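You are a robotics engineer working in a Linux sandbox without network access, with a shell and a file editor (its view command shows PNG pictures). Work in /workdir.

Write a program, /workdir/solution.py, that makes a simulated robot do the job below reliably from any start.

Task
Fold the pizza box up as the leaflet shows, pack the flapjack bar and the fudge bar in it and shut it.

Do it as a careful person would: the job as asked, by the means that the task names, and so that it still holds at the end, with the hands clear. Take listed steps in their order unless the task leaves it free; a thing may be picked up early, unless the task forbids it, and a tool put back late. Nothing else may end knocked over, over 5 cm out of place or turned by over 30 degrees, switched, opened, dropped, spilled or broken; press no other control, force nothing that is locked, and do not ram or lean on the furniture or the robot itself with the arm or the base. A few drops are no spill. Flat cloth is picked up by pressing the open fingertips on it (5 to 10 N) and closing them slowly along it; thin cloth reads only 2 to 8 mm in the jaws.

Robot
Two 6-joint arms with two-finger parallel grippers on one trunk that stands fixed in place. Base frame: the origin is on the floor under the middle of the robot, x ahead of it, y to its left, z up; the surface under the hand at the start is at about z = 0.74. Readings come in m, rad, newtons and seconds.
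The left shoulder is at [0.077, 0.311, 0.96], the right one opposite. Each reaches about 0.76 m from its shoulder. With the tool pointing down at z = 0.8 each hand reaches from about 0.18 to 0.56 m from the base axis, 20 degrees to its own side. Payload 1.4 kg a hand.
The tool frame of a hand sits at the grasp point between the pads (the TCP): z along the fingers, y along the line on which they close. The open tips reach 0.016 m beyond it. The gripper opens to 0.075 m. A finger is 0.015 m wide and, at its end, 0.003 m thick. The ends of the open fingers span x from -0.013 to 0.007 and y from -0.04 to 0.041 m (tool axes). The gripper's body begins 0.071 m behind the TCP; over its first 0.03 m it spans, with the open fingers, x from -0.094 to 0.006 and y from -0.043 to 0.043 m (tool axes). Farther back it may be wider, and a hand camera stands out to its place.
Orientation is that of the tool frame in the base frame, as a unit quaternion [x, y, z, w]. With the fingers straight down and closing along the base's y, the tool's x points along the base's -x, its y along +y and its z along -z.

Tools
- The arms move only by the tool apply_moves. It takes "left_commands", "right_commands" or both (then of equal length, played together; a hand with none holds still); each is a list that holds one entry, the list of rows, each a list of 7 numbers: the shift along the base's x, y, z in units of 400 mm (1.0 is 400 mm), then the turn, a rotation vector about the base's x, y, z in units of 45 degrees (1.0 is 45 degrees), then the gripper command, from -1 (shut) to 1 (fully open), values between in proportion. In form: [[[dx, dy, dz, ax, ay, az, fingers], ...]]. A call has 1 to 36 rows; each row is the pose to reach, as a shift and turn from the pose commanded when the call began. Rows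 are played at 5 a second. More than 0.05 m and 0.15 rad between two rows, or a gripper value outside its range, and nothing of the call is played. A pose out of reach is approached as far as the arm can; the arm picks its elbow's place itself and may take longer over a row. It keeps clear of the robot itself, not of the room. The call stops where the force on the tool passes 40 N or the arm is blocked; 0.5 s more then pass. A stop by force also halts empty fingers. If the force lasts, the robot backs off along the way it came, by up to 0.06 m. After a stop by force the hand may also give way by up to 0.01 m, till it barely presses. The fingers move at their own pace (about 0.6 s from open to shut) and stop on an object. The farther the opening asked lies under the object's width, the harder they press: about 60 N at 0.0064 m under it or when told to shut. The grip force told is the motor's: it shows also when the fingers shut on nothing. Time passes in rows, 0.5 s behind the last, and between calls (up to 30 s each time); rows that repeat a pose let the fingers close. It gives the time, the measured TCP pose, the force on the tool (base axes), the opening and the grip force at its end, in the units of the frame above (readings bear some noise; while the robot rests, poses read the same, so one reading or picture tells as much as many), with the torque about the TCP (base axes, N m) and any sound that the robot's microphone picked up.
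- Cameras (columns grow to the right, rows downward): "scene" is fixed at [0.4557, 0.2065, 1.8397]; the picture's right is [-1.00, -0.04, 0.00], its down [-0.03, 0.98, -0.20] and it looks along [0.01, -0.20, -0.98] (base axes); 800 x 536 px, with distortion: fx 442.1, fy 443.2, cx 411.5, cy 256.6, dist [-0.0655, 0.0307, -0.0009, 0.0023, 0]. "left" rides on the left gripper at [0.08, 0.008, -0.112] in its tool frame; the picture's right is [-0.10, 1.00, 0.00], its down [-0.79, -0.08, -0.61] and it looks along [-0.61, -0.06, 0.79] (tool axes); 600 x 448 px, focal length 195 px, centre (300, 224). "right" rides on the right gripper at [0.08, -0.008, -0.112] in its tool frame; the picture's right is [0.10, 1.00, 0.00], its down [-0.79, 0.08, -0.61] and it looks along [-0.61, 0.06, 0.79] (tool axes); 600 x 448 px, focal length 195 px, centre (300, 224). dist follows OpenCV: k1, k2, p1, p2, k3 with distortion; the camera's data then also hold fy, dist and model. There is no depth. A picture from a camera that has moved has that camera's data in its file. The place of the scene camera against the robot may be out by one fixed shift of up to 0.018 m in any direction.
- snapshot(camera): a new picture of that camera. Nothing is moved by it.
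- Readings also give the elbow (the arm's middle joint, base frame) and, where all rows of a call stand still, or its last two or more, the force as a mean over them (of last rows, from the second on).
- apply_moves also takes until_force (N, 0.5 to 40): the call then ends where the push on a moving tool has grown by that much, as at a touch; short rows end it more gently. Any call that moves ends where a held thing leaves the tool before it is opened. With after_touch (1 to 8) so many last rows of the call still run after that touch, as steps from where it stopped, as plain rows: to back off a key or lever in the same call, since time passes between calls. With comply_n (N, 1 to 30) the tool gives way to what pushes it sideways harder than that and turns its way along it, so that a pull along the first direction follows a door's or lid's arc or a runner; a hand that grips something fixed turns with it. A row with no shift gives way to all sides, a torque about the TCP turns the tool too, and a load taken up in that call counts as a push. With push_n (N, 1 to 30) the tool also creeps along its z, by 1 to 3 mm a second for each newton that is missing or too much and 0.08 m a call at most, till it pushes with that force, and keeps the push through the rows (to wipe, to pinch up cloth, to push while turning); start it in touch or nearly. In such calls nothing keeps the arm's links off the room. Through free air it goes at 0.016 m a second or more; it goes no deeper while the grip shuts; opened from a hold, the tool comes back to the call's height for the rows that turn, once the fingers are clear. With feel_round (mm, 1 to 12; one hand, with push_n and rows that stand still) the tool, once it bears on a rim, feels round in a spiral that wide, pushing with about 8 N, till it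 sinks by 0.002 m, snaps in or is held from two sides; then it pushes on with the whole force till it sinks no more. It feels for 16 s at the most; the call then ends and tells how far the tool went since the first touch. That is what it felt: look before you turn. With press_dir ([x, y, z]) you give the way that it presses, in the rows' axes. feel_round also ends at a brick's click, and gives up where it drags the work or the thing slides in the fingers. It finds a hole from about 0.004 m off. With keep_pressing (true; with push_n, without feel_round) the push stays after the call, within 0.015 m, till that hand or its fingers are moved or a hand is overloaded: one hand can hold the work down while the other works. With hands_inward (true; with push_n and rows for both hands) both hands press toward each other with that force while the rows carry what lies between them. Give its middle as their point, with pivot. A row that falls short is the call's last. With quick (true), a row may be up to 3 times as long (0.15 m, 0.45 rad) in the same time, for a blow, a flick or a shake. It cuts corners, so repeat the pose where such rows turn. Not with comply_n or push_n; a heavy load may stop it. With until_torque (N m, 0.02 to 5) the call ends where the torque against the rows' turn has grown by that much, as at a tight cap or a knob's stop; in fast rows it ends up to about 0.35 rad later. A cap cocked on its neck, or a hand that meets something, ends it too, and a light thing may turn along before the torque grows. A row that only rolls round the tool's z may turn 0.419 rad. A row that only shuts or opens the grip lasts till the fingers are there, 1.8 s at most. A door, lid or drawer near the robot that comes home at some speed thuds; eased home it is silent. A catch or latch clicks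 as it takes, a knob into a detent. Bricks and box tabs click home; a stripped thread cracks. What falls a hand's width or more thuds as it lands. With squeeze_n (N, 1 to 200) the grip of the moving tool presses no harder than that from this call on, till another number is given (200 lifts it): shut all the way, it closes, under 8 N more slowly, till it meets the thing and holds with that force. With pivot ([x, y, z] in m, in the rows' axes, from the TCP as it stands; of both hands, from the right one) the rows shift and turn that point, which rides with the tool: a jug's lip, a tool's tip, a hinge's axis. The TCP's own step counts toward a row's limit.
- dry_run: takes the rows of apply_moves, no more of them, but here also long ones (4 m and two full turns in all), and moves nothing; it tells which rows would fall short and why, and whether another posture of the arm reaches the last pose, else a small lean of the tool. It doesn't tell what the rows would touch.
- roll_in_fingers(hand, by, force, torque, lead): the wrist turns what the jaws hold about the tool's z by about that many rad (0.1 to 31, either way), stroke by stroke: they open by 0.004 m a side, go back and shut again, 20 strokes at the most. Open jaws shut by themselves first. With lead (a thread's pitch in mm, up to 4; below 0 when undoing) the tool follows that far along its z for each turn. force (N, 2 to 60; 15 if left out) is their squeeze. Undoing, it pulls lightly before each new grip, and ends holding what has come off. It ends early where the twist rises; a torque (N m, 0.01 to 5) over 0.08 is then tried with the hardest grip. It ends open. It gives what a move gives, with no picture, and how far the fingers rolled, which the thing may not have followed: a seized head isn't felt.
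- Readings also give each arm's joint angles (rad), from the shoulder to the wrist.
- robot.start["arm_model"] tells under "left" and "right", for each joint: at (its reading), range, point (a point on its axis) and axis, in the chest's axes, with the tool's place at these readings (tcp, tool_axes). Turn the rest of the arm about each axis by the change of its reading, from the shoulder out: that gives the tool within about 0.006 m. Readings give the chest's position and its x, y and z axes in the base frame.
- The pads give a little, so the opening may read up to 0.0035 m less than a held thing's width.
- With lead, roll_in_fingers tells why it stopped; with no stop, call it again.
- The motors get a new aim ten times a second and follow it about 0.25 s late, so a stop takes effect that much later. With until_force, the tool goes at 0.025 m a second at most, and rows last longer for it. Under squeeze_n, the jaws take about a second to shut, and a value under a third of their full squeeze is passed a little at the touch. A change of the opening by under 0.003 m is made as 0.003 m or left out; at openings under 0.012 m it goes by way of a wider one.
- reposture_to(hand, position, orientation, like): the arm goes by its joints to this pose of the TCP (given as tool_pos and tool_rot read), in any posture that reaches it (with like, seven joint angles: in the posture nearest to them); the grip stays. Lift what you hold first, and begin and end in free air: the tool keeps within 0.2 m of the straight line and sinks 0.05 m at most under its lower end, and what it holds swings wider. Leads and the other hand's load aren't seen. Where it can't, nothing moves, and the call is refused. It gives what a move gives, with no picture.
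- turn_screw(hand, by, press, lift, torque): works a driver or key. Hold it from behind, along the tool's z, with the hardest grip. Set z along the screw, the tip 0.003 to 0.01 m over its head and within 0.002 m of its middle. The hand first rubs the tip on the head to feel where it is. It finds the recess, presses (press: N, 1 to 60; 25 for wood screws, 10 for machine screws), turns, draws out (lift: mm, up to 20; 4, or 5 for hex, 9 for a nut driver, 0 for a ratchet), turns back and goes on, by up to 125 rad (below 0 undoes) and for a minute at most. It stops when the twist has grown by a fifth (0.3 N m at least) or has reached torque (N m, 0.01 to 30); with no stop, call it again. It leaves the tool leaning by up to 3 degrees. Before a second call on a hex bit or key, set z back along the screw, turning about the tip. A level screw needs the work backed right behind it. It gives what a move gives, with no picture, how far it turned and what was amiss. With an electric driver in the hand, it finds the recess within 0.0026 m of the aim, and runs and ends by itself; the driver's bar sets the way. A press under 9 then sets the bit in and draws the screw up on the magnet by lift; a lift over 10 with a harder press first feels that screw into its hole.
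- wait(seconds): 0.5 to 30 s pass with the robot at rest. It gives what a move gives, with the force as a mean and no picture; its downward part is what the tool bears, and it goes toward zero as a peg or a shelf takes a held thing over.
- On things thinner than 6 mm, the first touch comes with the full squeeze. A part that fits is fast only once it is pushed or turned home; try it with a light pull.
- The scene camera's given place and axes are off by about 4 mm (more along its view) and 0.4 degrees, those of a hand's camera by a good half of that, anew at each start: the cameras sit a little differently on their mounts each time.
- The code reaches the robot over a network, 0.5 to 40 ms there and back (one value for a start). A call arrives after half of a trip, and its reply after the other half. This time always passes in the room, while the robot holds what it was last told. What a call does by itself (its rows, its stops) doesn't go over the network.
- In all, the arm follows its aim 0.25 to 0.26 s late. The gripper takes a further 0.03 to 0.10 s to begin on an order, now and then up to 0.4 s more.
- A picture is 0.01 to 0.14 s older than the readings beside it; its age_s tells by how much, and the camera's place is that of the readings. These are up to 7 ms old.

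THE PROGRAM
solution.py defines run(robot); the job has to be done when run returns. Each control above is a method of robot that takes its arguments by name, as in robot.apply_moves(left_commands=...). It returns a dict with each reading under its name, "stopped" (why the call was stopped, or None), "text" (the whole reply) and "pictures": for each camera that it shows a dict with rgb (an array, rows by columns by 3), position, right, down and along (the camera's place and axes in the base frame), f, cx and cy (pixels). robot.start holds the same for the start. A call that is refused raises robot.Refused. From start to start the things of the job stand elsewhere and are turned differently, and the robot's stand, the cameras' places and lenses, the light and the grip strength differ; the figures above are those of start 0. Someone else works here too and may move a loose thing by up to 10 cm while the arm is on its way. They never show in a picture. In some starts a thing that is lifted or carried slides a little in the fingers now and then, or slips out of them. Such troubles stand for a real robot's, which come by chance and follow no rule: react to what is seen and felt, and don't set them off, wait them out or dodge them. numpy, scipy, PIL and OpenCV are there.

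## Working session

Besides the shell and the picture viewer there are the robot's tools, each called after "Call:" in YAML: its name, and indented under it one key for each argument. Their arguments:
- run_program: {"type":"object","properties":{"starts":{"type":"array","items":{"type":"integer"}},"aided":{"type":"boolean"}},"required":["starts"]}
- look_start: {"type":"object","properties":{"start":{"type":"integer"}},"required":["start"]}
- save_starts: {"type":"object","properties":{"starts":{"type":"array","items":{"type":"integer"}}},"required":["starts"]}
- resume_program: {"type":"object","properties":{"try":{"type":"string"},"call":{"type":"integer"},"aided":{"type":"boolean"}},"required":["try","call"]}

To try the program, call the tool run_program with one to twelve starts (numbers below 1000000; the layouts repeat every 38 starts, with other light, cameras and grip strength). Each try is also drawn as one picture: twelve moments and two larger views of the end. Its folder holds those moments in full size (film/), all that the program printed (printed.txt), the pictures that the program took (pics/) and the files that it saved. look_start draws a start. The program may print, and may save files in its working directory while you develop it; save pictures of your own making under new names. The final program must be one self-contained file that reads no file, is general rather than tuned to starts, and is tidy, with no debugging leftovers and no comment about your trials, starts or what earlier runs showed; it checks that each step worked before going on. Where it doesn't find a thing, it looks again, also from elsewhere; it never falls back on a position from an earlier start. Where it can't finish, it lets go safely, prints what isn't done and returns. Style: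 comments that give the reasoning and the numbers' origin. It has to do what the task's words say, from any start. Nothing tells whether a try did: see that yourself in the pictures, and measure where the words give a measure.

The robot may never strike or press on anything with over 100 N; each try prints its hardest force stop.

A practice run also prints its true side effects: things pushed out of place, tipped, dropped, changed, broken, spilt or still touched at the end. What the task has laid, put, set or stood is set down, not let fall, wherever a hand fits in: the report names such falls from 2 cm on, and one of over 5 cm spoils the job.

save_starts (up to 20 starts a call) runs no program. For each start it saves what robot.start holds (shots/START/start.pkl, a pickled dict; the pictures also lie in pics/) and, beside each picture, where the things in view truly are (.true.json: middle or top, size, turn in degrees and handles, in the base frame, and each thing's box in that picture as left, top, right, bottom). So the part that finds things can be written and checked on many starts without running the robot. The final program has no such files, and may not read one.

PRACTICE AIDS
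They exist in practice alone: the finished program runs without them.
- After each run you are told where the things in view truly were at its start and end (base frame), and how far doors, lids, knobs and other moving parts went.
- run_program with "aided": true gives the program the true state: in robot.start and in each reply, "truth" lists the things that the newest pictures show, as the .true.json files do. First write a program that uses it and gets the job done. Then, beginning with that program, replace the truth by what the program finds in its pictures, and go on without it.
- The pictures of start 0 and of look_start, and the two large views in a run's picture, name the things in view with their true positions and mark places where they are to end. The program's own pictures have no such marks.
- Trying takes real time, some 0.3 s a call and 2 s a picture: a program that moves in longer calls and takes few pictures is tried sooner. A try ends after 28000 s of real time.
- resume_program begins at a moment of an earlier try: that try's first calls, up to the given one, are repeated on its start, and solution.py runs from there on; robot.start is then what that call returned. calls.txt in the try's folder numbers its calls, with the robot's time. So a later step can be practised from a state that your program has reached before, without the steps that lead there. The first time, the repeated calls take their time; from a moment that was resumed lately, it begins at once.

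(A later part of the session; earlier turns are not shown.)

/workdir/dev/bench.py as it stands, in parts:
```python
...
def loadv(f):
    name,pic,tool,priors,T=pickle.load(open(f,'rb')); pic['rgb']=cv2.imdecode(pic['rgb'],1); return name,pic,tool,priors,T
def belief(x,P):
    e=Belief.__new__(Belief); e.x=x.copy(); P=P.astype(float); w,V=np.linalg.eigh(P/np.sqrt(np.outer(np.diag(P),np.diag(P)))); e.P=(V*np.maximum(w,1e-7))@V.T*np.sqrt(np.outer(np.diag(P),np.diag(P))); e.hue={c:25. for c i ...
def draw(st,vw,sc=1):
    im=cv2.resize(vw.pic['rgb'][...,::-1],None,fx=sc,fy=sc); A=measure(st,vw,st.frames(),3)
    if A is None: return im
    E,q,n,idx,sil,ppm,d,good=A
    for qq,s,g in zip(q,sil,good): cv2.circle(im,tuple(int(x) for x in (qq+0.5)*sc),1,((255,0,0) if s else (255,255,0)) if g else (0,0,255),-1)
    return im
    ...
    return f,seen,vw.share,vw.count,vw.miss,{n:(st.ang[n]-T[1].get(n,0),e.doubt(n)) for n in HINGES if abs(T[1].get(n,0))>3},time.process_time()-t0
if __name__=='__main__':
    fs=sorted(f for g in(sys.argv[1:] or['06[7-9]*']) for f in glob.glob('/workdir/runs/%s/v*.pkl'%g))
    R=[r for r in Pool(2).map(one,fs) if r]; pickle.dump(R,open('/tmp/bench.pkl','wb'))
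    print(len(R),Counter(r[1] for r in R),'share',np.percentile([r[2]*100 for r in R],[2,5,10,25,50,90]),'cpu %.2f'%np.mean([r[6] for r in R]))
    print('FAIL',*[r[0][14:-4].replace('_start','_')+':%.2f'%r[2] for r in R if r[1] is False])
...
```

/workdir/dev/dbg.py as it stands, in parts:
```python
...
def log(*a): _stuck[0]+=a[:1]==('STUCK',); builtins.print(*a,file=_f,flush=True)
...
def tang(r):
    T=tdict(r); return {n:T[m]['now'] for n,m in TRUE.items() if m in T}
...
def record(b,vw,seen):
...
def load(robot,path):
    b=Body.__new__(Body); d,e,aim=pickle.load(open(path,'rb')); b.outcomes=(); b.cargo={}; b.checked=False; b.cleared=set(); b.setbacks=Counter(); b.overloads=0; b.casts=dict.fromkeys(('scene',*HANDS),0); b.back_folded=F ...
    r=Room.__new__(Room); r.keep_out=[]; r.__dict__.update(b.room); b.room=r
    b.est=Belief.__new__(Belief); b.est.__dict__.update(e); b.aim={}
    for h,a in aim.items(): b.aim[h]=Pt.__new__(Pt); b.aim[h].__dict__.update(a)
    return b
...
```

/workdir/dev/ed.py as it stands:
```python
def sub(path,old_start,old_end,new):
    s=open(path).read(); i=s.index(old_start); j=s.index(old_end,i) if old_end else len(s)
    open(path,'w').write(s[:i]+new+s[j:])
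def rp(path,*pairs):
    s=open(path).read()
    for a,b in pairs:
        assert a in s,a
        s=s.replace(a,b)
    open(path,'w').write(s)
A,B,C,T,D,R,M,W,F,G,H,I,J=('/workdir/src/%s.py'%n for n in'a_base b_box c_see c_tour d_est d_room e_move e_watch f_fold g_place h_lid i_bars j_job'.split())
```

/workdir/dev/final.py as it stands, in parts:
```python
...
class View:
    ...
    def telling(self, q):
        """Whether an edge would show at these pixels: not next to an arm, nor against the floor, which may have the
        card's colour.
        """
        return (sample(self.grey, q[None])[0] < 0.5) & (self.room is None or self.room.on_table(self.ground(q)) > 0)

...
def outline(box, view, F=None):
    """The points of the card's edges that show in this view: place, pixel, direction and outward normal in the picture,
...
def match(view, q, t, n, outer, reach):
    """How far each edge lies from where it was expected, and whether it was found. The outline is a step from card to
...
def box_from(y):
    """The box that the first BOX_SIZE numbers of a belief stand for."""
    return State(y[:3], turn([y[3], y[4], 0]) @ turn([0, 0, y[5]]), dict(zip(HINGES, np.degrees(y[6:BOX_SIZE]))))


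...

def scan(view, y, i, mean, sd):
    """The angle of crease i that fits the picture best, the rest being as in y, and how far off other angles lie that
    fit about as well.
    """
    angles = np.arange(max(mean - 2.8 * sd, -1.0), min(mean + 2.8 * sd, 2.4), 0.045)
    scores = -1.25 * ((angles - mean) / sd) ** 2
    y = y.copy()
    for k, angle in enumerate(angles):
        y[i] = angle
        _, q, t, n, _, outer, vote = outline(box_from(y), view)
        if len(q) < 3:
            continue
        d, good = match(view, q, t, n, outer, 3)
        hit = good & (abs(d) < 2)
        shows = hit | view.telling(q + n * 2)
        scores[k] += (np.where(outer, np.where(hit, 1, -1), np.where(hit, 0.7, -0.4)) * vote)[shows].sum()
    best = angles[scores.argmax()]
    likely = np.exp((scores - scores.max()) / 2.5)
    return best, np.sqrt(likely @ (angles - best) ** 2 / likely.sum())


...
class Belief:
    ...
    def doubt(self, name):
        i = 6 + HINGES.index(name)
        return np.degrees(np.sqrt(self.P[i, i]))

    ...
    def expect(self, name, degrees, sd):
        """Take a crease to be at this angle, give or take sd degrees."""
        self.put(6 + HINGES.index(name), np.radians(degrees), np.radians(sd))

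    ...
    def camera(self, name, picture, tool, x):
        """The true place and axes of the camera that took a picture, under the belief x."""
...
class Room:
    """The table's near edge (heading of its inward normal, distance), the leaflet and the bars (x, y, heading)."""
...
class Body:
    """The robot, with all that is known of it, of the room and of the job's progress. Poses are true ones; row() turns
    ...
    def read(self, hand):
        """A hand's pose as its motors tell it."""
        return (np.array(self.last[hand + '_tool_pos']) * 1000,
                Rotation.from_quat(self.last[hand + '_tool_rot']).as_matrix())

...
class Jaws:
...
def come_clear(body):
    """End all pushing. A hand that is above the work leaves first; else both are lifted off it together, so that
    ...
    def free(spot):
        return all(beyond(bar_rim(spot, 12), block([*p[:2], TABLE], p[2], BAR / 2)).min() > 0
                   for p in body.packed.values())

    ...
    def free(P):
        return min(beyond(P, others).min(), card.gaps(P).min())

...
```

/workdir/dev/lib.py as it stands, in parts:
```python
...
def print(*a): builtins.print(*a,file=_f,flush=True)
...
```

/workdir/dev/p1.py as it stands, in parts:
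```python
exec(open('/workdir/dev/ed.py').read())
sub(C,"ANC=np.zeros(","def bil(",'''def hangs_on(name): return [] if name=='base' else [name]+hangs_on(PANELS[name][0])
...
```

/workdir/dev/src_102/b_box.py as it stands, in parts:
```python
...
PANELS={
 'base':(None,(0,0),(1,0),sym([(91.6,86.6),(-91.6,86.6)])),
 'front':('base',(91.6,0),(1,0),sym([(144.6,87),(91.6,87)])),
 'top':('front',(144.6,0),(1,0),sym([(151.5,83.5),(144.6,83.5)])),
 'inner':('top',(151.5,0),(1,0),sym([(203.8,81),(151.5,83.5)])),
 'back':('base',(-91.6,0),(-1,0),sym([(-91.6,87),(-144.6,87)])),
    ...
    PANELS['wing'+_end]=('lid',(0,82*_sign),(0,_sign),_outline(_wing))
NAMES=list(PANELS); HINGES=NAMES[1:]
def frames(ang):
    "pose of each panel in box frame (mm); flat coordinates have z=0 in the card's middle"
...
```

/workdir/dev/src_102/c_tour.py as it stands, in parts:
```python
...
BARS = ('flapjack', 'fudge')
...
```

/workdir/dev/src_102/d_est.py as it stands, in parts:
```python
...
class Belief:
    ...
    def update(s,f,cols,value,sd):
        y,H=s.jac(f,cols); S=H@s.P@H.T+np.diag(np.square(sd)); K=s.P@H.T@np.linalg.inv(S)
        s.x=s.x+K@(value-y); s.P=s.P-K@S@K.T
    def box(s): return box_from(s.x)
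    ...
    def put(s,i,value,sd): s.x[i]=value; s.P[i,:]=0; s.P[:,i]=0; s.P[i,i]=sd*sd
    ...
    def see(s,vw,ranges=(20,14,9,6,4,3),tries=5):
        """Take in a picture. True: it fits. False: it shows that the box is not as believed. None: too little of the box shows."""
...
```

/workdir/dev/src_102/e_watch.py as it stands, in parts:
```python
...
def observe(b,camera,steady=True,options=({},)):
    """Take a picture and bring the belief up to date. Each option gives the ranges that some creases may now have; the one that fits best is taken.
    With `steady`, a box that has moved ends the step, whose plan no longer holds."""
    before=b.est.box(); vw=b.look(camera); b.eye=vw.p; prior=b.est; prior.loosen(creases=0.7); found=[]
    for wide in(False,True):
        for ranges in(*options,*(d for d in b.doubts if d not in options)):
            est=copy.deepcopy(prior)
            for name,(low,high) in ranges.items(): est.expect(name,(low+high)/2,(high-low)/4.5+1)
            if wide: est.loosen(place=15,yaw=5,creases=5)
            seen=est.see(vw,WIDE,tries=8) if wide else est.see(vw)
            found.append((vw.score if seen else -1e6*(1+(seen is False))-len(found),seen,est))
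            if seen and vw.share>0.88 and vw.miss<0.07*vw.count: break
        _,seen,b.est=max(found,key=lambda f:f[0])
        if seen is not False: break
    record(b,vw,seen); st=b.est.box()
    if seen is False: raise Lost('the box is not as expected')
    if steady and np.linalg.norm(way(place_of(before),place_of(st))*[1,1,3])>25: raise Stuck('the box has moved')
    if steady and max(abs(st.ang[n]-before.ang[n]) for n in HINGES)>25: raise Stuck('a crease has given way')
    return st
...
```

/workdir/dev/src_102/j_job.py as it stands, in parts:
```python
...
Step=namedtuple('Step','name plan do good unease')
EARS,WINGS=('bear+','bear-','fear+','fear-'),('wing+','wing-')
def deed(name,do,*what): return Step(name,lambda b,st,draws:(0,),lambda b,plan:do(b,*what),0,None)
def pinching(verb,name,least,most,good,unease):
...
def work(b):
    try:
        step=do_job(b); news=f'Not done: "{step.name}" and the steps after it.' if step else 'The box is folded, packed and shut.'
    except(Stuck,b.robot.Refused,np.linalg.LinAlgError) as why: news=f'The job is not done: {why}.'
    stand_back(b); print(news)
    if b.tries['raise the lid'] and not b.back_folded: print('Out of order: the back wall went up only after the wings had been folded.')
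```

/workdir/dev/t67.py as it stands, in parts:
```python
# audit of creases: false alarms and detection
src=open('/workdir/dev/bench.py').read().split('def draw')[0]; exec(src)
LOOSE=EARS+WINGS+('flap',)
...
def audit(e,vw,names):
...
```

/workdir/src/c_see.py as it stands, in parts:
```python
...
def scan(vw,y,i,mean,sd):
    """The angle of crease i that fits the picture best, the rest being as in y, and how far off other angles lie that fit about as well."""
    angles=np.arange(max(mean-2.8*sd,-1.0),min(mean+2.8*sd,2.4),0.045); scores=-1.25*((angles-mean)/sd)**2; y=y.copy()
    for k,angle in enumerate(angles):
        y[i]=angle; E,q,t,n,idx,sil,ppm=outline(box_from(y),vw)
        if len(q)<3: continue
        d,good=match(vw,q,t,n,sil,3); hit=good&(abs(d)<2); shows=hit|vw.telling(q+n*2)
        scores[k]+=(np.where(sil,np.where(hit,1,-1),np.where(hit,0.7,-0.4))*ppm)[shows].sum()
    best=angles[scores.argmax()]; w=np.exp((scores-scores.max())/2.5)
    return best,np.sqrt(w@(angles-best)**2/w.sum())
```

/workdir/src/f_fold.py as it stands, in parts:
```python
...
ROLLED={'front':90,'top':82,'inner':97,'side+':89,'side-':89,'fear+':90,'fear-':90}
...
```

```bash
cd /workdir; cat > /tmp/an.py <<'EOF'
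import pickle,numpy as np
R=pickle.load(open('/tmp/audit.pkl','rb'))
real=[r for r in R if r[0]=='real']; inj=[r for r in R if r[0]=='inj']
print('real, by gain')
for r in sorted(real,key=lambda r:-r[8])[:28]: print(r[1][14:-4],r[3],'true %.0f bel %.0f best %.0f | m%.0f h%.0f gain %.1f h2 %.0f m2 %.0f sh%.2f'%(r[2],r[6],r[7],r[4],r[5],r[8],r[9],r[10],r[11]))
ok=np.array([abs(r[7]-r[2])<10 for r in inj]); g=np.array([r[8] for r in inj]); q=np.array([r[9]/(r[9]+r[10]+1e-9) for r in inj])
print('inj ok',ok.mean(),'gain pct ok',np.percentile(g[ok],[10,25,50,75]),'bad',np.percentile(g[~ok],[50,75,90,100]),'q',np.percentile(q[ok],[10,25,50]))
for T in(6,8,10,12,15):
  for Q in(0,0.6,0.7):
    print(T,Q,'detected',((g>T)&ok&(q>Q)).sum(),'wrong',((g>T)&~ok&(q>Q)).sum(),'false',sum(r[8]>T and abs(r[7]-r[2])>12 and r[9]/(r[9]+r[10]+1e-9)>Q for r in real))
from collections import Counter; print(Counter(r[3] for r in real))
EOF
python3 /tmp/an.py
```

```text
real, by gain
096_start47/v109 flap true 51 bel 68 best 42 | m59 h3 gain 13.6 h2 28 m2 8 sh0.57
104_start94/v045 bear- true -1 bel -17 best -2 | m17 h2 gain 12.5 h2 14 m2 2 sh0.75
104_start88/v087 flap true 20 bel 29 best -15 | m14 h0 gain 7.1 h2 1 m2 2 sh0.59
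104_start94/v044 bear- true -1 bel -18 best -2 | m18 h6 gain 5.4 h2 18 m2 2 sh0.74
104_start88/v044 bear- true 92 bel 90 best 55 | m4 h2 gain 4.7 h2 5 m2 0 sh0.66
096_start60/v121 wing+ true 90 bel 92 best 127 | m10 h5 gain 4.5 h2 6 m2 6 sh0.84
096_start51/v079 bear+ true 92 bel 92 best -28 | m8 h0 gain 3.9 h2 0 m2 2 sh0.69
096_start55/v116 bear+ true 94 bel 96 best 27 | m13 h2 gain 3.8 h2 4 m2 2 sh0.81
104_start94/v043 bear- true -1 bel -18 best -2 | m12 h2 gain 3.7 h2 8 m2 3 sh0.81
096_start39/v101 bear+ true 89 bel 90 best 14 | m11 h2 gain 3.5 h2 4 m2 0 sh0.77
096_start51/v085 bear+ true 92 bel 92 best 1 | m8 h0 gain 2.9 h2 0 m2 0 sh0.63
096_start47/v061 wing+ true 0 bel 0 best 21 | m9 h6 gain 2.9 h2 11 m2 6 sh0.73
104_start94/v039 bear- true -1 bel -19 best -4 | m12 h3 gain 2.8 h2 11 m2 1 sh0.75
096_start48/v080 fear- true 81 bel 81 best -25 | m24 h6 gain 2.8 h2 1 m2 4 sh0.79
104_start88/v018 bear+ true -1 bel -0 best 101 | m5 h3 gain 2.8 h2 7 m2 4 sh0.87
104_start94/v113 bear- true 98 bel 98 best 60 | m4 h4 gain 2.8 h2 9 m2 2 sh0.90
096_start47/v019 fear+ true -1 bel -3 best 96 | m11 h7 gain 2.7 h2 3 m2 5 sh0.92
104_start94/v040 bear- true -1 bel -18 best -2 | m12 h4 gain 2.4 h2 13 m2 3 sh0.75
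096_start60/v066 bear- true 92 bel 92 best 60 | m14 h14 gain 2.2 h2 3 m2 4 sh0.71
104_start94/v114 bear- true 98 bel 98 best 47 | m4 h3 gain 2.1 h2 7 m2 4 sh0.88
104_start88/v030 fear+ true -1 bel -1 best -66 | m6 h2 gain 2.1 h2 5 m2 2 sh0.79
096_start48/v081 wing- true 0 bel 0 best 86 | m5 h0 gain 2.1 h2 0 m2 4 sh0.87
096_start60/v054 fear- true 83 bel 84 best 16 | m8 h2 gain 2.0 h2 4 m2 6 sh0.85
096_start48/v047 bear- true 91 bel 92 best 109 | m8 h3 gain 1.9 h2 6 m2 4 sh0.62
096_start55/v108 wing- true 91 bel 91 best 60 | m10 h3 gain 1.9 h2 5 m2 8 sh0.73
096_start51/v090 bear- true 91 bel 91 best 34 | m5 h0 gain 1.9 h2 0 m2 0 sh0.66
104_start94/v038 bear- true -1 bel -19 best -4 | m12 h3 gain 1.8 h2 10 m2 1 sh0.64
096_start51/v076 bear- true 91 bel 91 best 34 | m5 h0 gain 1.6 h2 0 m2 1 sh0.64
inj ok 0.8388625592417062 gain pct ok [ 4.18114455  6.79606279 12.37918802 19.18862215] bad [ 3.11983683  7.45172733 17.11472725 24.76695851] q [0.53891421 0.66231605 0.74718824]
6 0 detected 146 wrong 10 false 1
6 0.6 detected 127 wrong 7 false 0
6 0.7 detected 101 wrong 6 false 0
8 0 detected 124 wrong 5 false 0
8 0.6 detected 109 wrong 4 false 0
8 0.7 detected 89 wrong 3 false 0
10 0 detected 110 wrong 4 false 0
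10 0.6 detected 97 wrong 4 false 0
10 0.7 detected 80 wrong 3 false 0
12 0 detected 93 wrong 3 false 0
12 0.6 detected 82 wrong 3 false 0
12 0.7 detected 68 wrong 2 false 0
15 0 detected 71 wrong 2 false 0
15 0.6 detected 64 wrong 2 false 0
15 0.7 detected 52 wrong 2 false 0
Counter({'bear-': 95, 'bear+': 65, 'fear-': 42, 'fear+': 33, 'wing-': 30, 'flap': 30, 'wing+': 24})
```

```bash
cd /workdir; cat > /tmp/edit.py <<'EOF'
exec(open('/workdir/dev/ed.py').read())
t=open(C).read(); a=t.index("def scan("); z=t.index("    best=angles[scores.argmax()]")
t=t[:a]+'''def evidence(vw,y):
    """What the picture says for and against each panel of the box that y stands for, as votes of edges found and edges missed. Inner edges count for less."""
    E,q,t,n,idx,sil,ppm=outline(box_from(y),vw)
    if len(q)<3: return np.zeros((2,len(NAMES)))
    d,good=match(vw,q,t,n,sil,3); hit=good&(abs(d)<2); missed=~hit&vw.telling(q+n*2)
    return np.array([np.bincount(idx,ppm*where*np.where(sil,1,less),len(NAMES)) for where,less in((hit,0.7),(missed,0.4))])
def sweep(vw,y,i,angles):
    """The evidence for each of these angles of crease i, the rest being as in y."""
    return np.array([evidence(vw,np.r_[y[:i],angle,y[i+1:]]) for angle in angles])
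def scan(vw,y,i,mean,sd):
    """The angle of crease i that fits the picture best, and how far off other angles lie that fit about as well."""
    angles=np.arange(max(mean-2.8*sd,-1.0),min(mean+2.8*sd,2.4),0.045)
    scores=sweep(vw,y,i,angles).sum(2)@[1,-1]-1.25*((angles-mean)/sd)**2
'''+t[z:]
open(C,'w').write(t)
t=open(D).read()
t=t.rstrip('\n')+'''
    def recheck(s,vw):
        """A flap may have been bent by accident. If most of its edges are missing where they are believed to be, all its angles are tried.
        Another one is taken if it finds most of the edges, and wins by the worth of 30 mm of edge."""
        vw.p,vw.R=s.camera(vw.name,vw.pic,vw.tool,s.x); found,missed=evidence(vw,s.x); angles=np.arange(-1.2,2.4,0.045)
        for name in(*EARS,*WINGS,'flap'):
            k=NAMES.index(name); i=6+HINGES.index(name)
            if s.free[i-6] and (missed[k]>max(2.5,0.7*found[k]) or s.doubt(name)>7):
                tried=sweep(vw,s.x,i,angles); scores=tried.sum(2)@[1,-1]; best=scores.argmax(); near=abs(angles-np.clip(s.x[i],-1.2,2.4))<0.15
                if scores[best]>scores[near].max()+6 and tried[best,0,k]>2*tried[best,1,k]: log('   recheck',name,'%.0f -> %.0f'%tuple(np.degrees([s.x[i],angles[best]]))); s.put(i,angles[best],0.07)
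'''
open(D,'w').write(t)
rp(W,("    record(b,vw,seen); st=b.est.box()\n    if seen is False","    if seen: b.est.recheck(vw)\n    record(b,vw,seen); st=b.est.box()\n    if seen is False"))
rp(J,("EARS,WINGS=('bear+','bear-','fear+','fear-'),('wing+','wing-')\n",""))
rp(B,("HINGES=NAMES[1:]","HINGES=NAMES[1:]\nEARS,WINGS=('bear+','bear-','fear+','fear-'),('wing+','wing-')"))
EOF
python3 /tmp/edit.py; grep -n "HINGES *=" src/b_box.py | cut -c1-200; grep -n "def sweep\b\|\bsweep\b\|evidence" src/*.py | cut -c1-110
cat > dev/t68.py <<'EOF'
src=open('/workdir/dev/bench.py').read().split('def draw')[0]; exec(src)
def one(f):
    name,pic,tool,priors,T=loadv(f)
    if not T or not priors or name=='scene': return []
    def view(e):
        vw=e.view(name,pic,tool); vw.grey=cv2.imdecode(pic['grey'],0).astype(np.float32)/255; vw.room=Room(pic['edge'],(900,-900,0),{}); return vw
    def locked(e):
        if T[1].get('front',0)>80 and T[1].get('inner',0)>85: e.free[[HINGES.index(n) for n in ROLLED]]=False
        return e
    x,P,a,k=priors[0]; e=locked(belief(x,P)); vw=view(e); out=[]
    if not e.see(vw,*a,**k): return []
    was=e.box().ang; t0=time.process_time(); e.recheck(vw); now=e.box().ang
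    out+=[('real',f,n,T[1].get(n,np.nan),was[n],now[n]) for n in HINGES if was[n]!=now[n]]+[('n',time.process_time()-t0)]
    dice=np.random.default_rng(sum(map(ord,f))); ears=[n for n in EARS if n in T[1] and e.free[HINGES.index(n)] and T[1].get(PANELS[n][0],0)>60 and T[1].get('back',0)<10]
    if ears and dice.random()<0.15:
        n=ears[dice.integers(len(ears))]; t=T[1][n]; e=locked(belief(x,P)); e.expect(n,(42 if dice.random()<0.5 else 90) if t<30 else t-(42 if dice.random()<0.5 else 90),2); vw=view(e)
        if e.see(vw,*a,**k): was=e.box().ang[n]; e.recheck(vw); out+=[('inj',f,n,t,was,e.box().ang[n])]
    return out
if __name__=='__main__':
    cv2.setNumThreads(1)
    fs=sorted(f for g in sys.argv[1:] for f in glob.glob('/workdir/runs/%s/v*.pkl'%g))
    R=sum(Pool(2).map(one,fs,8),[]); print(Counter(r[0] for r in R),'cpu %.2f'%np.mean([r[1] for r in R if r[0]=='n']))
    for r in R:
        if r[0]=='real': print(r[1][14:-4],r[2],I(r[3:]))
    print(Counter('same' if r[4]==r[5] else 'ok' if abs(r[5]-r[3])<10 else 'wrong' for r in R if r[0]=='inj'))
EOF
export OMP_NUM_THREADS=1 OPENBLAS_NUM_THREADS=1; time timeout 575 python3 dev/t68.py '093_*' '104_*'
```

```text
22:NAMES=list(PANELS); HINGES=NAMES[1:]
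src/c_see.py:144:def evidence(vw,y):
src/c_see.py:150:def sweep(vw,y,i,angles):
src/c_see.py:151:    """The evidence for each of these angles of crease i, the rest being as in y."""
src/c_see.py:152:    return np.array([evidence(vw,np.r_[y[:i],angle,y[i+1:]]) for angle in angles])
src/c_see.py:156:    scores=sweep(vw,y,i,angles).sum(2)@[1,-1]-1.25*((angles-mean)/sd)**2
src/d_est.py:83:        vw.p,vw.R=s.camera(vw.name,vw.pic,vw.tool,s.x); found,missed=evidence(vw,s.x); angles=
src/d_est.py:87:                tried=sweep(vw,s.x,i,angles); scores=tried.sum(2)@[1,-1]; best=scores.argmax()
src/f_fold.py:222:        """A push high on the ear and near its crease tips the side wall. Early in the sweep
src/h_lid.py:151:def cover(vw,evidence,corners):
src/h_lid.py:152:    """The sum of the evidence within the outline that these panels have in the picture."""
src/h_lid.py:153:    mask=np.zeros(evidence.shape,np.uint8)
src/h_lid.py:155:    return cv2.mean(evidence,mask)[0]*cv2.countNonZero(mask)
src/h_lid.py:159:    evidence=[(vw.card-0.45)*(1-vw.grey)*(vw.room.on_table(vw.ground(pixels))>0).reshape(vw.c
src/h_lid.py:163:            s=placed(st,place_of(st)+shift); return sum(cover(vw,e,[s.c+P@s.R.T for P in corn
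src/h_lid.py:167:    """Card creeps back for some seconds, so the lid is left alone for a quarter of a minute.
src/i_bars.py:148:    """How far a bar reaches into the two circles that the tray and the lid sweep at the pla
Counter({'n': 1602, 'inj': 387, 'real': 27}) cpu 0.15
093_start39/v034 wing- 0,-0,-17
093_start39/v054 fear+ 67,83,68
093_start39/v055 fear+ 67,83,68
093_start39/v056 fear+ 67,83,68
093_start39/v061 fear- 69,80,65
093_start39/v063 fear+ 67,83,65
093_start39/v064 fear+ 67,83,68
093_start39/v069 fear+ 67,82,65
093_start39/v070 fear+ 67,82,60
093_start39/v112 flap 53,69,58
093_start39/v116 flap 53,69,55
093_start54/v090 flap 56,75,58
093_start55/v114 flap 50,64,52
093_start55/v118 flap 50,64,47
093_start56/v128 flap 55,70,55
093_start61/v083 fear+ 59,82,63
093_start61/v126 flap 53,68,55
093_start62/v074 wing- 24,16,27
093_start63/v119 flap 53,68,55
104_start94/v038 bear- -1,-19,-4
104_start94/v039 bear- -1,-19,-4
104_start94/v040 bear- -1,-18,-2
104_start94/v043 bear- -1,-18,-2
104_start94/v044 bear- -1,-18,-2
104_start94/v045 bear- -1,-17,-2
104_start94/v138 flap 49,63,52
104_start94/v142 flap 49,63,52
Counter({'same': 215, 'ok': 165, 'wrong': 7})
real	6m53.944s
user	12m45.744s
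sys	0m44.269s
```

```bash
cd /workdir; cat > /tmp/edit.py <<'EOF'
exec(open('/workdir/dev/ed.py').read())
import re
for p in(C,D):
    t=open(p).read(); t=re.sub(r'\bsweep\(','try_angles(',t); t=re.sub(r'\bevidence\(','edge_votes(',t); t=t.replace('The evidence for each of these angles','The edge votes for each of these angles'); open(p,'w').write(t)
rp(D,("found,missed=edge_votes(vw,s.x); angles=np.arange(-1.2,2.4,0.045)","found,missed=edge_votes(vw,s.x)"),
("                tried=try_angles(vw,s.x,i,angles); scores=tried.sum(2)@[1,-1]; best=scores.argmax(); near=abs(angles-np.clip(s.x[i],-1.2,2.4))<0.15",
 "                angles=np.arange(-1.2*(name in EARS),2.4,0.045); tried=try_angles(vw,s.x,i,angles); scores=tried.sum(2)@[1,-1]; best=scores.argmax(); near=abs(angles-np.clip(s.x[i],*angles[[0,-1]]))<0.15"))
EOF
python3 /tmp/edit.py; tail -12 src/d_est.py | cut -c1-260
cat > dev/e.py <<'EOF'
def run(robot):
    b=Body(robot); come_clear(b)
    T={'side+':85,'side-':85,'bear+':88,'bear-':0,'fear-':-35,'fear+':0}; T.update(tang(b.last)); log('truth',T)
    for n,a in T.items(): b.est.expect(n,a,2 if abs(a)>1 else 0.2)
    b.est.expect('bear-',0,2); b.cleared=set(BARS); b.tries['crease side-']=b.tries['crease side+']=1
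    global next_step
    ns=next_step; next_step=lambda b:None if b.locked else ns(b)
    work(b)
EOF
sh dev/mk.sh; sed -n '200,216p' runs/103_start94/calls.txt | tr '\n' ';'
```

```text
        for i in unsure:
            if spread[i]>np.radians(3.5): s.put(i,s.x[i],spread[i])
        return True
    def recheck(s,vw):
        """A flap may have been bent by accident. If most of its edges are missing where they are believed to be, all its angles are tried.
        Another one is taken if it finds most of the edges, and wins by the worth of 30 mm of edge."""
        vw.p,vw.R=s.camera(vw.name,vw.pic,vw.tool,s.x); found,missed=edge_votes(vw,s.x)
        for name in(*EARS,*WINGS,'flap'):
            k=NAMES.index(name); i=6+HINGES.index(name)
            if s.free[i-6] and (missed[k]>max(2.5,0.7*found[k]) or s.doubt(name)>7):
                angles=np.arange(-1.2*(name in EARS),2.4,0.045); tried=try_angles(vw,s.x,i,angles); scores=tried.sum(2)@[1,-1]; best=scores.argmax(); near=abs(angles-np.clip(s.x[i],*angles[[0,-1]]))<0.15
                if scores[best]>scores[near].max()+6 and tried[best,0,k]>2*tried[best,1,k]: log('   recheck',name,'%.0f -> %.0f'%tuple(np.degrees([s.x[i],angles[best]]))); s.put(i,angles[best],0.07)
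200 482.4 s apply_moves;201 486.3 s apply_moves;202 488.6 s apply_moves;203 488.6 s snapshot;204 490.4 s apply_moves;205 491.9 s apply_moves;206 495.4 s apply_moves;207 495.5 s snapshot;208 497.7 s apply_moves;209 499.6 s apply_moves;210 502.5 s apply_moves;211 503.4 s apply_moves;212 505.9 s wait;213 508.7 s apply_moves;214 508.7 s snapshot;215 513.2 s apply_moves;216 513.2 s snapshot;
```

Call:
resume_program:
  try: "103_start94"
  call: 172
  aided: true

```text
start 94: the program ran to its end; ended at 1052 s after 293 calls; force stops 1, the hardest at 40 N; side effects: none; picture: runs/105_start94/film.png
truly, at the start (base frame, m): pizza box middle [0.367, -0.144, 0.741], turned 110.0 degrees; flapjack bar middle [0.492, 0.161, 0.748], turned -122.0 degrees; pizza box inside top [0.366, -0.145, 0.743], turned 110.0 degrees; fudge bar middle [0.583, 0.069, 0.748], turned -179.0 degrees; pizza box back wall middle [0.256, -0.185, 0.741], turned to -0.0 degrees (shut 90.0, open 0.0); pizza box right side middle [0.328, -0.038, 0.741], turned to 0.0 degrees (shut 90.0, open 0.0); pizza box right back ear middle [0.218, -0.079, 0.741], turned to 0.0 degrees (shut 90.0, open 0.0); pizza box left side middle [0.406, -0.251, 0.741], turned to 0.0 degrees (shut 90.0, open 0.0); pizza box left back ear middle [0.296, -0.291, 0.741], turned to 0.0 degrees (shut 90.0, open 0.0); pizza box front wall middle [0.478, -0.104, 0.741], turned to -0.0 degrees (shut 90.0, open 0.0); pizza box lid middle [0.15, -0.224, 0.741], turned to 0.0 degrees (shut 90.0, open 0.0); pizza box right front ear middle [0.438, 0.002, 0.741], turned to -0.0 degrees (shut 90.0, open 0.0); pizza box right lid wing middle [0.111, -0.129, 0.741], turned to 0.0 degrees (shut 90.0,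 open 0.0); pizza box wall top middle [0.506, -0.093, 0.741], turned to -0.0 degrees (shut 90.0, open 0.0); pizza box left front ear middle [0.517, -0.21, 0.741], turned to -0.0 degrees (shut 90.0, open 0.0); pizza box left lid wing middle [0.182, -0.322, 0.741], turned to 0.0 degrees (shut 90.0, open 0.0)
truly, at the end (base frame, m): pizza box middle [0.396, -0.094, 0.742], turned 150.0 degrees; flapjack bar middle [0.532, 0.231, 0.748], turned 169.0 degrees; pizza box inside top [0.395, -0.095, 0.743], turned 150.0 degrees; fudge bar middle [0.648, 0.156, 0.748], turned 126.0 degrees; pizza box lid flap middle [0.228, -0.389, 0.742], turned to 0.1 degrees (shut 90.0, open 0.0); pizza box lid middle [0.281, -0.295, 0.741], turned to 0.0 degrees (shut 90.0, open 0.0); pizza box left lid wing middle [0.369, -0.349, 0.742], turned to 0.2 degrees (shut 90.0, open 0.0); pizza box right lid wing middle [0.19, -0.247, 0.742], turned to 0.0 degrees (shut 90.0, open 0.0); pizza box left back ear middle [0.401, -0.202, 0.769], turned to 84.3 degrees (shut 90.0, open 0.0); pizza box back wall middle [0.337, -0.197, 0.741], turned to -0.0 degrees (shut 90.0, open 0.0); pizza box right back ear middle [0.304, -0.139, 0.769], turned to 96.0 degrees (shut 90.0, open 0.0); leaflet middle [0.594, -0.317, 0.873], turned -130.0 degrees; pizza box left side middle [0.472, -0.137, 0.768], turned to 88.9 degrees (shut 90.0, open 0.0); pizza box right side middle [0.32, -0.051, 0.768], turned to 88.9 degrees (shut 90.0, open 0.0); pizza box wall top middle [0.44, -0.017, 0.795], turned to 82.5 degrees (shut 90.0, open 0.0); pizza box right front ear middle [0.39, 0.011, 0.769], turned to 89.6 degrees (shut 90.0, open 0.0)
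truly, parts that move: pizza box back wall turns from 90 (shut) to 0 (open) degrees: -0 at the start, -1.9 to 0.5 on the way, -0 at the end; pizza box right side turns from 90 (shut) to 0 (open) degrees: 0 at the start, 0 to 138.8 on the way, 88.9 at the end; pizza box right back ear turns from 90 (shut) to 0 (open) degrees: 0 at the start, -8.5 to 165.8 on the way, 96 at the end; pizza box left side turns from 90 (shut) to 0 (open) degrees: 0 at the start, 0 to 159.9 on the way, 88.9 at the end; pizza box left back ear turns from 90 (shut) to 0 (open) degrees: 0 at the start, -74.8 to 152.6 on the way, 84.3 at the end; pizza box front wall turns from 90 (shut) to 0 (open) degrees: -0 at the start, -0.1 to 92.3 on the way, 89.5 at the end; pizza box lid turns from 90 (shut) to 0 (open) degrees: 0 at the start, -0.4 to 0.2 on the way, 0 at the end; pizza box right front ear turns from 90 (shut) to 0 (open) degrees: -0 at the start, -8.5 to 155 on the way, 89.6 at the end
The box is folded, packed and shut.
```

```bash
cd /workdir; grep -v "^    [a-z0-9]* [lr] " runs/105_start94/out.txt | cut -c1-150 | head -90
```

```text
truth {'side+': 75.4, 'side-': 93.3, 'bear+': 97.0, 'bear-': -40.0, 'fear-': -40.1, 'fear+': -0.9, 'front': 0.1, 'top': -0.0, 'back': 0.0, 'lid': -0.0
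survey 1 blan 0.91 428,-100,37 leaf 1.71 521,-262,-40 flap 0.75 528,228,174 fudg 0.76 644,152,128
  v1s none 0.89/153 side+=75 side-=93 bear+=97 bear-=-40 B434,-90,37 ERR bear-:0~2
  v2l none 0.84/171 fear-=-40 ERR B-4,-9,0 bear-:0~2
  v3l none 0.88/121  ERR B-4,-10,0 bear-:0~2
  v4r none 0.83/226  ERR bear-:0~2
  v5r none 0.88/186  ERR bear-:0~2
edge -44,126
@1 447.7
#turn bear- 7:r,11,0,1,23,0,18 hold 105,10,0,21,-1,3 t448 cpu16
   recheck bear- 0 -> -40
  v6l  0.62/111  
STUCK a crease has given way
@2 466.2
#turn bear- 6:r,12,1,5,23,0,17 hold 102,13,0,20,-2,-2 t466 cpu26
  v7l  0.73/141  
  v8r  0.91/198  
  v9r  0.91/182 side-=84 bear-=85 ERR B-3,-10,0
  v10r  0.87/179  
  v11r  0.85/146  
@3 514.2
#turn fear+ 12:l,28,-2,34,15,0,24 hold -50,4,0,10,-3,-32 t514 cpu33
  v12r  0.90/192  
  v13l  0.64/70  
  v14l  0.84/97 fear+=88 
  v15l  0.91/108  
  v16l  0.89/80  
@4 555.9
turn fear- only -16 leaflet 24
  places 14 best 7
shift 442,-94,39 -> 395,-5,75 4:s,l,-1,4,-1,0 side+ 1
  v17l  0.84/149  
  v18l  0.89/153  
@5 606.9
#turn fear- 7:l,35,-20,46,23,0,13 hold -125,2,0,0,0,-100 t607 cpu76
  v19r  0.92/187  
  v20l  0.76/71  
  v21l  0.77/111 fear-=80 
  v22l  0.86/109  
@6 643.9
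#lift inner 7:l,1,18,-7  t644 cpu78
  v23l  0.84/157  
    d7 50,43,63 l 134,29,-1 e -5,12,3 F 3,3,24 w43/0 | side-=92 fear-=82
  v24l  0.73/114 side+=74 fear+=85 fear-=81 ERR side-:82~2
  v25l  0.77/43  ERR side-:82~2
    d6 50,42,62 l 133,23,-1 e -5,6,3 F 4,3,22 w40/0 | top=2
  v26l  0.80/134  ERR side-:83~2
  v27l  0.77/67  ERR side-:84~2
    d6 50,38,62 l 138,22,1 e -1,5,4 F 3,3,25 w46/0 | front=2 top=25 inner=23 back=-2 B409,4,79 TILT2
  v28l  0.76/125 front=-0 top=6 inner=5 back=0 ERR side-:85~2
  v29l  0.81/56  ERR side-:85~2
    d10 69,46,61 l 133,22,3 e -1,5,7 F 5,4,22 w40/0 | 
  v30l  0.82/127 fear+=83 fear-=75 ERR fear-:81~2
  v31l  0.79/44  ERR fear-:81~2
  v32l  0.73/82  ERR fear-:81~2
    d11 70,46,61 l 139,21,-3 e 5,4,2 F 3,-1,18 w50/8 | top=24 inner=42 fear-=72
  v33l  0.88/136 top=10 inner=19 ERR fear-:81~3
@7 737.4
#true side+ 11:l,-1,29,0,-12 hold -50,-33,0,8,20,38 t737 cpu85
  v34r  0.92/156  ERR fear-:81~3
  v35l  0.81/111  ERR fear-:80~2
  v36l  0.54/94 side+=81 ERR side+:87~2 fear-:80~2
@8 760.5
roll the front only -2 leaflet 9
  places 8 best 8
shift 400,-5,78 -> 395,-95,60 4:s,r,1,-5,-1,0 side+ 1
  v37r  0.76/147  ERR fear-:80~2
  v38r  0.88/175 side+=81 ERR fear-:80~3
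@9 799.5
#roll the front 8:l,1,45,-20,-40 hold -16,1,0,21,3,-45 t800 cpu115
  v39r  0.91/209  ERR fear-:79~3
  v40l  0.84/132  ERR fear-:79~3
   !! row 12 (left hand):  limit at 40 N (the readings ar 
   !!  ['right OOR: row 6 (row 6: the arm would meet the other arm; short by 0.005 m and 0.0 rad)']
   !!  ['right OOR: row 1 (row 1: the arm would meet the other arm; short by 0.022 m and 0.0 rad)']
press 6 88,-50,52,11,22,-25
  v41r  0.90/69  ERR top:82~2 inner:97~2
   !! row 3 (left hand): the held thing left the tool|ose 
   !!  ["right OOR: row 7 (row 7: the arm can't take that pose from this posture; short by 0.013 m and 0.035 rad)"]
   !!  ["right OOR: row 1 (row 1: the arm can't take that pose from this posture; short by 0.013 m and 0.035 rad)"]
   !!  ['right OOR: row 1 (row 1: the arm is stretched; short by 0.011 m and 0.035 rad)']
   !!  ['right OOR: row 1 (row 1: the arm is stretched; short by 0.01 m and 0.017 rad)']
   !!  ['right OOR: row 1 (row 1: the arm is stretched; short by 0.021 m and 0.017 rad)']
   !!  ['right OOR: row 1 (row 1: the arm is stretched; short by 0.029 m and 0.017 rad)']
   !!  ['right OOR: row 1 (row 1: the arm is stretched; short by 0.019 m and 0.017 rad)']
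   !!  ["right OOR: row 1 (row 1: the arm can't take that pose from this posture; short by 0.02 m and 0.017 rad)"]
   !!  ["right OOR: row 1 (row 1: the arm can't take that pose from this posture; short by 0.02 m and 0.017 rad)"]
   !!  ["right OOR: row 2 (row 2: the arm can't take that pose from this posture; short by 0.029 m and 0.017 rad)"]
  v42l  0.61/128 front=51 top=41 inner=70 side+=81 fear+=86 fear-=86 ERR top:16~4 inner:53~9 side-:83~4
  v43l  0.84/132  ERR top:16~4 inner:53~17
```

```bash
cd /workdir; cat dev/e.py | head -30; ls src dev | head -150; cat dev/mk.sh
```

```text
def run(robot):
    b=Body(robot); come_clear(b)
    T={'side+':85,'side-':85,'bear+':88,'bear-':0,'fear-':-35,'fear+':0}; T.update(tang(b.last)); log('truth',T)
    for n,a in T.items(): b.est.expect(n,a,2 if abs(a)>1 else 0.2)
    b.est.expect('bear-',0,2); b.cleared=set(BARS); b.tries['crease side-']=b.tries['crease side+']=1
    global next_step
    ns=next_step; next_step=lambda b:None if b.locked else ns(b)
    work(b)
dev:
bench.py
bound.pkl
brief.sh
c1.pkl
c1.py
c2.py
c3.pkl
c3.py
call.py
chain.py
ck.py
dbg.py
dry.py
e.py
ed.py
final.py
fit.py
geo.py
last.sh
layouts.pkl
leaf.py
lib.py
m1.log
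m2.log
map0.log
map0.pkl
map1.log
map1.pkl
maps.py
mk.sh
model.py
mont.py
notes1.txt
notes2.txt
off.py
p1.py
pairs.pkl
pairs2.pkl
pairs3.pkl
sh.sh
show.sh
solution_072.py
solution_103.py
src_069
src_072
src_081
src_093
src_096
src_098
src_100
src_102
src_old
step.sh
sum.sh
t1.py
t10.py
t11.py
t12.py
t13.py
t14.py
t15.py
t16.py
t17.py
t18.py
t19.py
t2.py
t20.py
t21.py
t22.py
t23.py
t24.py
t25.py
t26.py
t27.py
t28.py
t29.py
t3.py
t30.py
t31.py
t31b.py
t32.py
t33.py
t34.py
t35.py
t4.py
t40.py
t41.py
t42.py
t43.py
t44.py
t45.py
t46.py
t47.py
t48.py
t5.py
t50.py
t51.py
t52.py
t53.py
t54.py
t55.py
t56.py
t57.py
t58.py
t6.py
t60.py
t61.py
t62.py
t63.py
t64.py
t65.py
t66.py
t67.py
t68.py
t7.py
t8.py
t9.py
tidy.py
tile.py
tmpl.py
top.py
true.py
undef.py

src:
a_base.py
b_box.py
c_see.py
c_tour.py
d_est.py
d_room.py
e_move.py
e_watch.py
f_fold.py
g_place.py
h_lid.py
i_bars.py
j_job.py
cd /workdir; cat src/[a-y]_*.py dev/dbg.py dev/e.py > solution.py; python3 -c "import ast;ast.parse(open('solution.py').read())"
```

```bash
cd /workdir; sed -n 80,200p runs/105_start94/out.txt | cut -c1-220
```

```text
    at102 l 28,84,43 e -1,4,3 F 3,7,1 w34/2 | side+=92
    held l 28,84,43 e -1,3,4 F 2,5,1 w34/2 | 
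  v36l  0.54/94 side+=81 ERR side+:87~2 fear-:80~2
@8 760.5
roll the front only -2 leaflet 9
  places 8 best 8
shift 400,-5,78 -> 395,-95,60 4:s,r,1,-5,-1,0 side+ 1
  v37r  0.76/147  ERR fear-:80~2
    grasp r -7,90,35 e -2,0,-2 F -2,0,1 w3/13 | side+=85 B404,3,79
    there r -67,72,36 e -1,-2,-1 F 2,0,0 w3/13 | B399,-87,60
  v38r  0.88/175 side+=81 ERR fear-:80~3
@9 799.5
#roll the front 8:l,1,45,-20,-40 hold -16,1,0,21,3,-45 t800 cpu115
  v39r  0.91/209  ERR fear-:79~3
    hold r -25,4,0 e -10,3,-3 F -4,1,25 w0/38 | 
  v40l  0.84/132  ERR fear-:79~3
    80 l 155,43,48 e 1,-2,-2 F 4,-2,-2 w0/40 | front=20 top=21 inner=33 side-=86
    115 l 113,45,78 e -6,1,2 F 2,-4,1 w18/0 | front=60 side-=82 fear-=83
    140 l 84,45,81 e -6,1,2 F 2,0,0 w50/0 | front=83 inner=32 fear+=88 fear-=88
    158 l 57,43,76 e 1,-1,-1 F 3,0,3 w60/0 | front=92 top=26 inner=38 fear+=102 fear-=105
    168 l 61,43,71 e -2,-1,2 F 0,1,6 w61/1 | top=28 inner=43 fear+=95 fear-=95
    183 l 64,43,59 e -1,-1,0 F -1,0,6 w55/1 | front=88 top=32 inner=64 fear+=91 fear-=90
    205 l 62,44,51 e 1,-1,5 F 1,2,9 w40/1 | front=90 top=25 inner=85 fear-=92
    down l 90,43,37 e -3,-5,20 F 4,6,19 w36/4 | inner=99
    hard l 88,42,38 e -6,-4,20 F 1,4,15 w21/42 | top=29 inner=113 side+=85 side-=85 fear+=90 fear-=90
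   !! row 12 (left hand):  limit at 40 N (the readings ar 
    down l 91,53,2 e -2,6,-15 F 2,-4,11 w35/2 | inner=117 side-=86
    up l 92,52,8 e -1,7,-9 F 1,1,-3 w35/1 | top=27 inner=120 side+=86
    hard l 93,52,9 e -1,6,-9 F -1,-3,-1 w8/52 | top=57 inner=122 TILT1
    eased l 87,54,4 e -1,10,-7 F 0,-2,8 w8/51 | side+=88 side-=88
   !!  ['right OOR: row 6 (row 6: the arm would meet the other arm; short by 0.005 m and 0.0 rad)']
   !!  ['right OOR: row 1 (row 1: the arm would meet the other arm; short by 0.022 m and 0.0 rad)']
press 6 88,-50,52,11,22,-25
  v41r  0.90/69  ERR top:82~2 inner:97~2
    15 r 83,-50,51 e -4,-1,-3 F -2,1,16 w2/0 | top=59 inner=121
    30 r 80,-49,48 e -7,0,-7 F -2,0,27 w2/1 | 
    loose l 88,51,4 e 0,9,-8 F 2,3,7 w14/0 | top=70 inner=108
   !! row 3 (left hand): the held thing left the tool|ose 
    15 r 113,-60,107 e 33,-10,52 F 3,-1,1 w2/0 | top=73
    30 r 78,-56,66 e -2,-6,11 F 0,1,2 w2/0 | 
    loose l 90,50,5 e 2,7,-6 F 0,-1,4 w14/0 | top=71
    15 r 110,-58,106 e 32,-9,51 F 3,-2,-1 w2/0 | inner=110
    30 r 75,-54,66 e -3,-5,11 F -1,2,2 w2/0 | 
    loose l 90,49,5 e 2,7,-7 F 1,3,3 w13/0 | top=64 inner=112
    15 r 108,-57,108 e 33,-8,54 F 2,-1,1 w2/0 | inner=115
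    30 r 76,-56,70 e 1,-7,15 F -1,1,0 w2/0 | 
    loose l 91,49,5 e 2,6,-7 F 0,3,3 w14/0 | inner=113
    15 r 103,-56,106 e 30,-6,51 F 3,-3,0 w2/0 | inner=116
    30 r 72,-55,70 e -1,-6,15 F 0,1,2 w2/0 | 
    loose l 90,49,5 e 2,6,-7 F 0,1,3 w14/0 | inner=113
   !!  ["right OOR: row 7 (row 7: the arm can't take that pose from this posture; short by 0.013 m and 0.035 rad)"]
   !!  ["right OOR: row 1 (row 1: the arm can't take that pose from this posture; short by 0.013 m and 0.035 rad)"]
   !!  ['right OOR: row 1 (row 1: the arm is stretched; short by 0.011 m and 0.035 rad)']
   !!  ['right OOR: row 1 (row 1: the arm is stretched; short by 0.01 m and 0.017 rad)']
   !!  ['right OOR: row 1 (row 1: the arm is stretched; short by 0.021 m and 0.017 rad)']
   !!  ['right OOR: row 1 (row 1: the arm is stretched; short by 0.029 m and 0.017 rad)']
   !!  ['right OOR: row 1 (row 1: the arm is stretched; short by 0.019 m and 0.017 rad)']
   !!  ["right OOR: row 1 (row 1: the arm can't take that pose from this posture; short by 0.02 m and 0.017 rad)"]
   !!  ["right OOR: row 1 (row 1: the arm can't take that pose from this posture; short by 0.02 m and 0.017 rad)"]
   !!  ["right OOR: row 2 (row 2: the arm can't take that pose from this posture; short by 0.029 m and 0.017 rad)"]
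  v42l  0.61/128 front=51 top=41 inner=70 side+=81 fear+=86 fear-=86 ERR top:16~4 inner:53~9 side-:83~4
  v43l  0.84/132  ERR top:16~4 inner:53~17
  v44l  0.72/110  ERR top:20~6 inner:86~6
  v45l  0.89/112  ERR top:24~4 inner:88~4
  v46l  0.97/118  ERR top:23~4 inner:88~4
@10 959.0
#true side+ 13:l,-1,31,1,-12 hold -41,-38,0,1,11,27 t959 cpu130
  v47r  0.94/159  ERR top:23~4 inner:87~4
    hold r -47,-34,0 e -7,5,-3 F -3,2,18 w0/36 | 
  v48l  0.90/127  ERR top:23~4 inner:87~4
    at102 l 35,85,41 e 4,5,1 F 2,6,1 w34/1 | side+=92 fear+=89
    held l 35,85,41 e 3,4,2 F 1,6,0 w34/1 | 
  v49l  0.94/120 side+=81 ERR top:23~4 inner:86~4 fear+:82~4
@11 983.1
#roll the front 9:l,1,45,-20,-40 hold -40,0,0,13,5,-26 t983 cpu135
  v50r  0.90/195  ERR top:23~4 inner:86~4 fear+:82~4
    hold r -47,2,0 e -9,3,-3 F -4,3,21 w0/36 | 
  v51l  0.89/169  ERR top:23~4 inner:86~4 fear+:82~4
    upright l 100,44,37 e 7,-1,-3 F 3,0,-2 w71/1 | front=76 top=38 inner=65 fear+=97 fear-=88
    cover l 93,45,43 e 0,0,0 F 1,6,1 w52/1 | front=90 top=35 inner=62 fear+=92
    205 l 65,45,38 e 3,0,-8 F -1,3,2 w42/1 | front=86 top=44 inner=89 side+=86 fear+=89
   !! row 9 (left hand): the held thing left the tool|ose 
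    down l 92,59,4 e 4,14,-13 F 5,5,7 w35/3 | front=88 top=54 inner=96
    up l 95,56,7 e 4,11,-10 F 1,-1,-2 w35/2 | 
    hard l 92,55,9 e 1,10,-9 F -1,-4,-1 w8/46 | front=90 top=61 inner=118 side+=88 fear-=90 B395,-93,61
    eased l 87,55,4 e 0,10,-7 F 1,0,8 w9/4 | 
press 7 88,-46,52,12,23,-24
  v52r  0.91/71  ERR top:82~2 inner:97~2
    15 r 83,-47,52 e -5,2,-3 F 0,1,16 w1/0 | top=74 inner=106
   !!  ['heard: click, click']
    30 r 80,-46,47 e -8,4,-7 F 0,1,27 w1/0 | top=82 inner=98
  v53l  0.88/156 inner=97 
```

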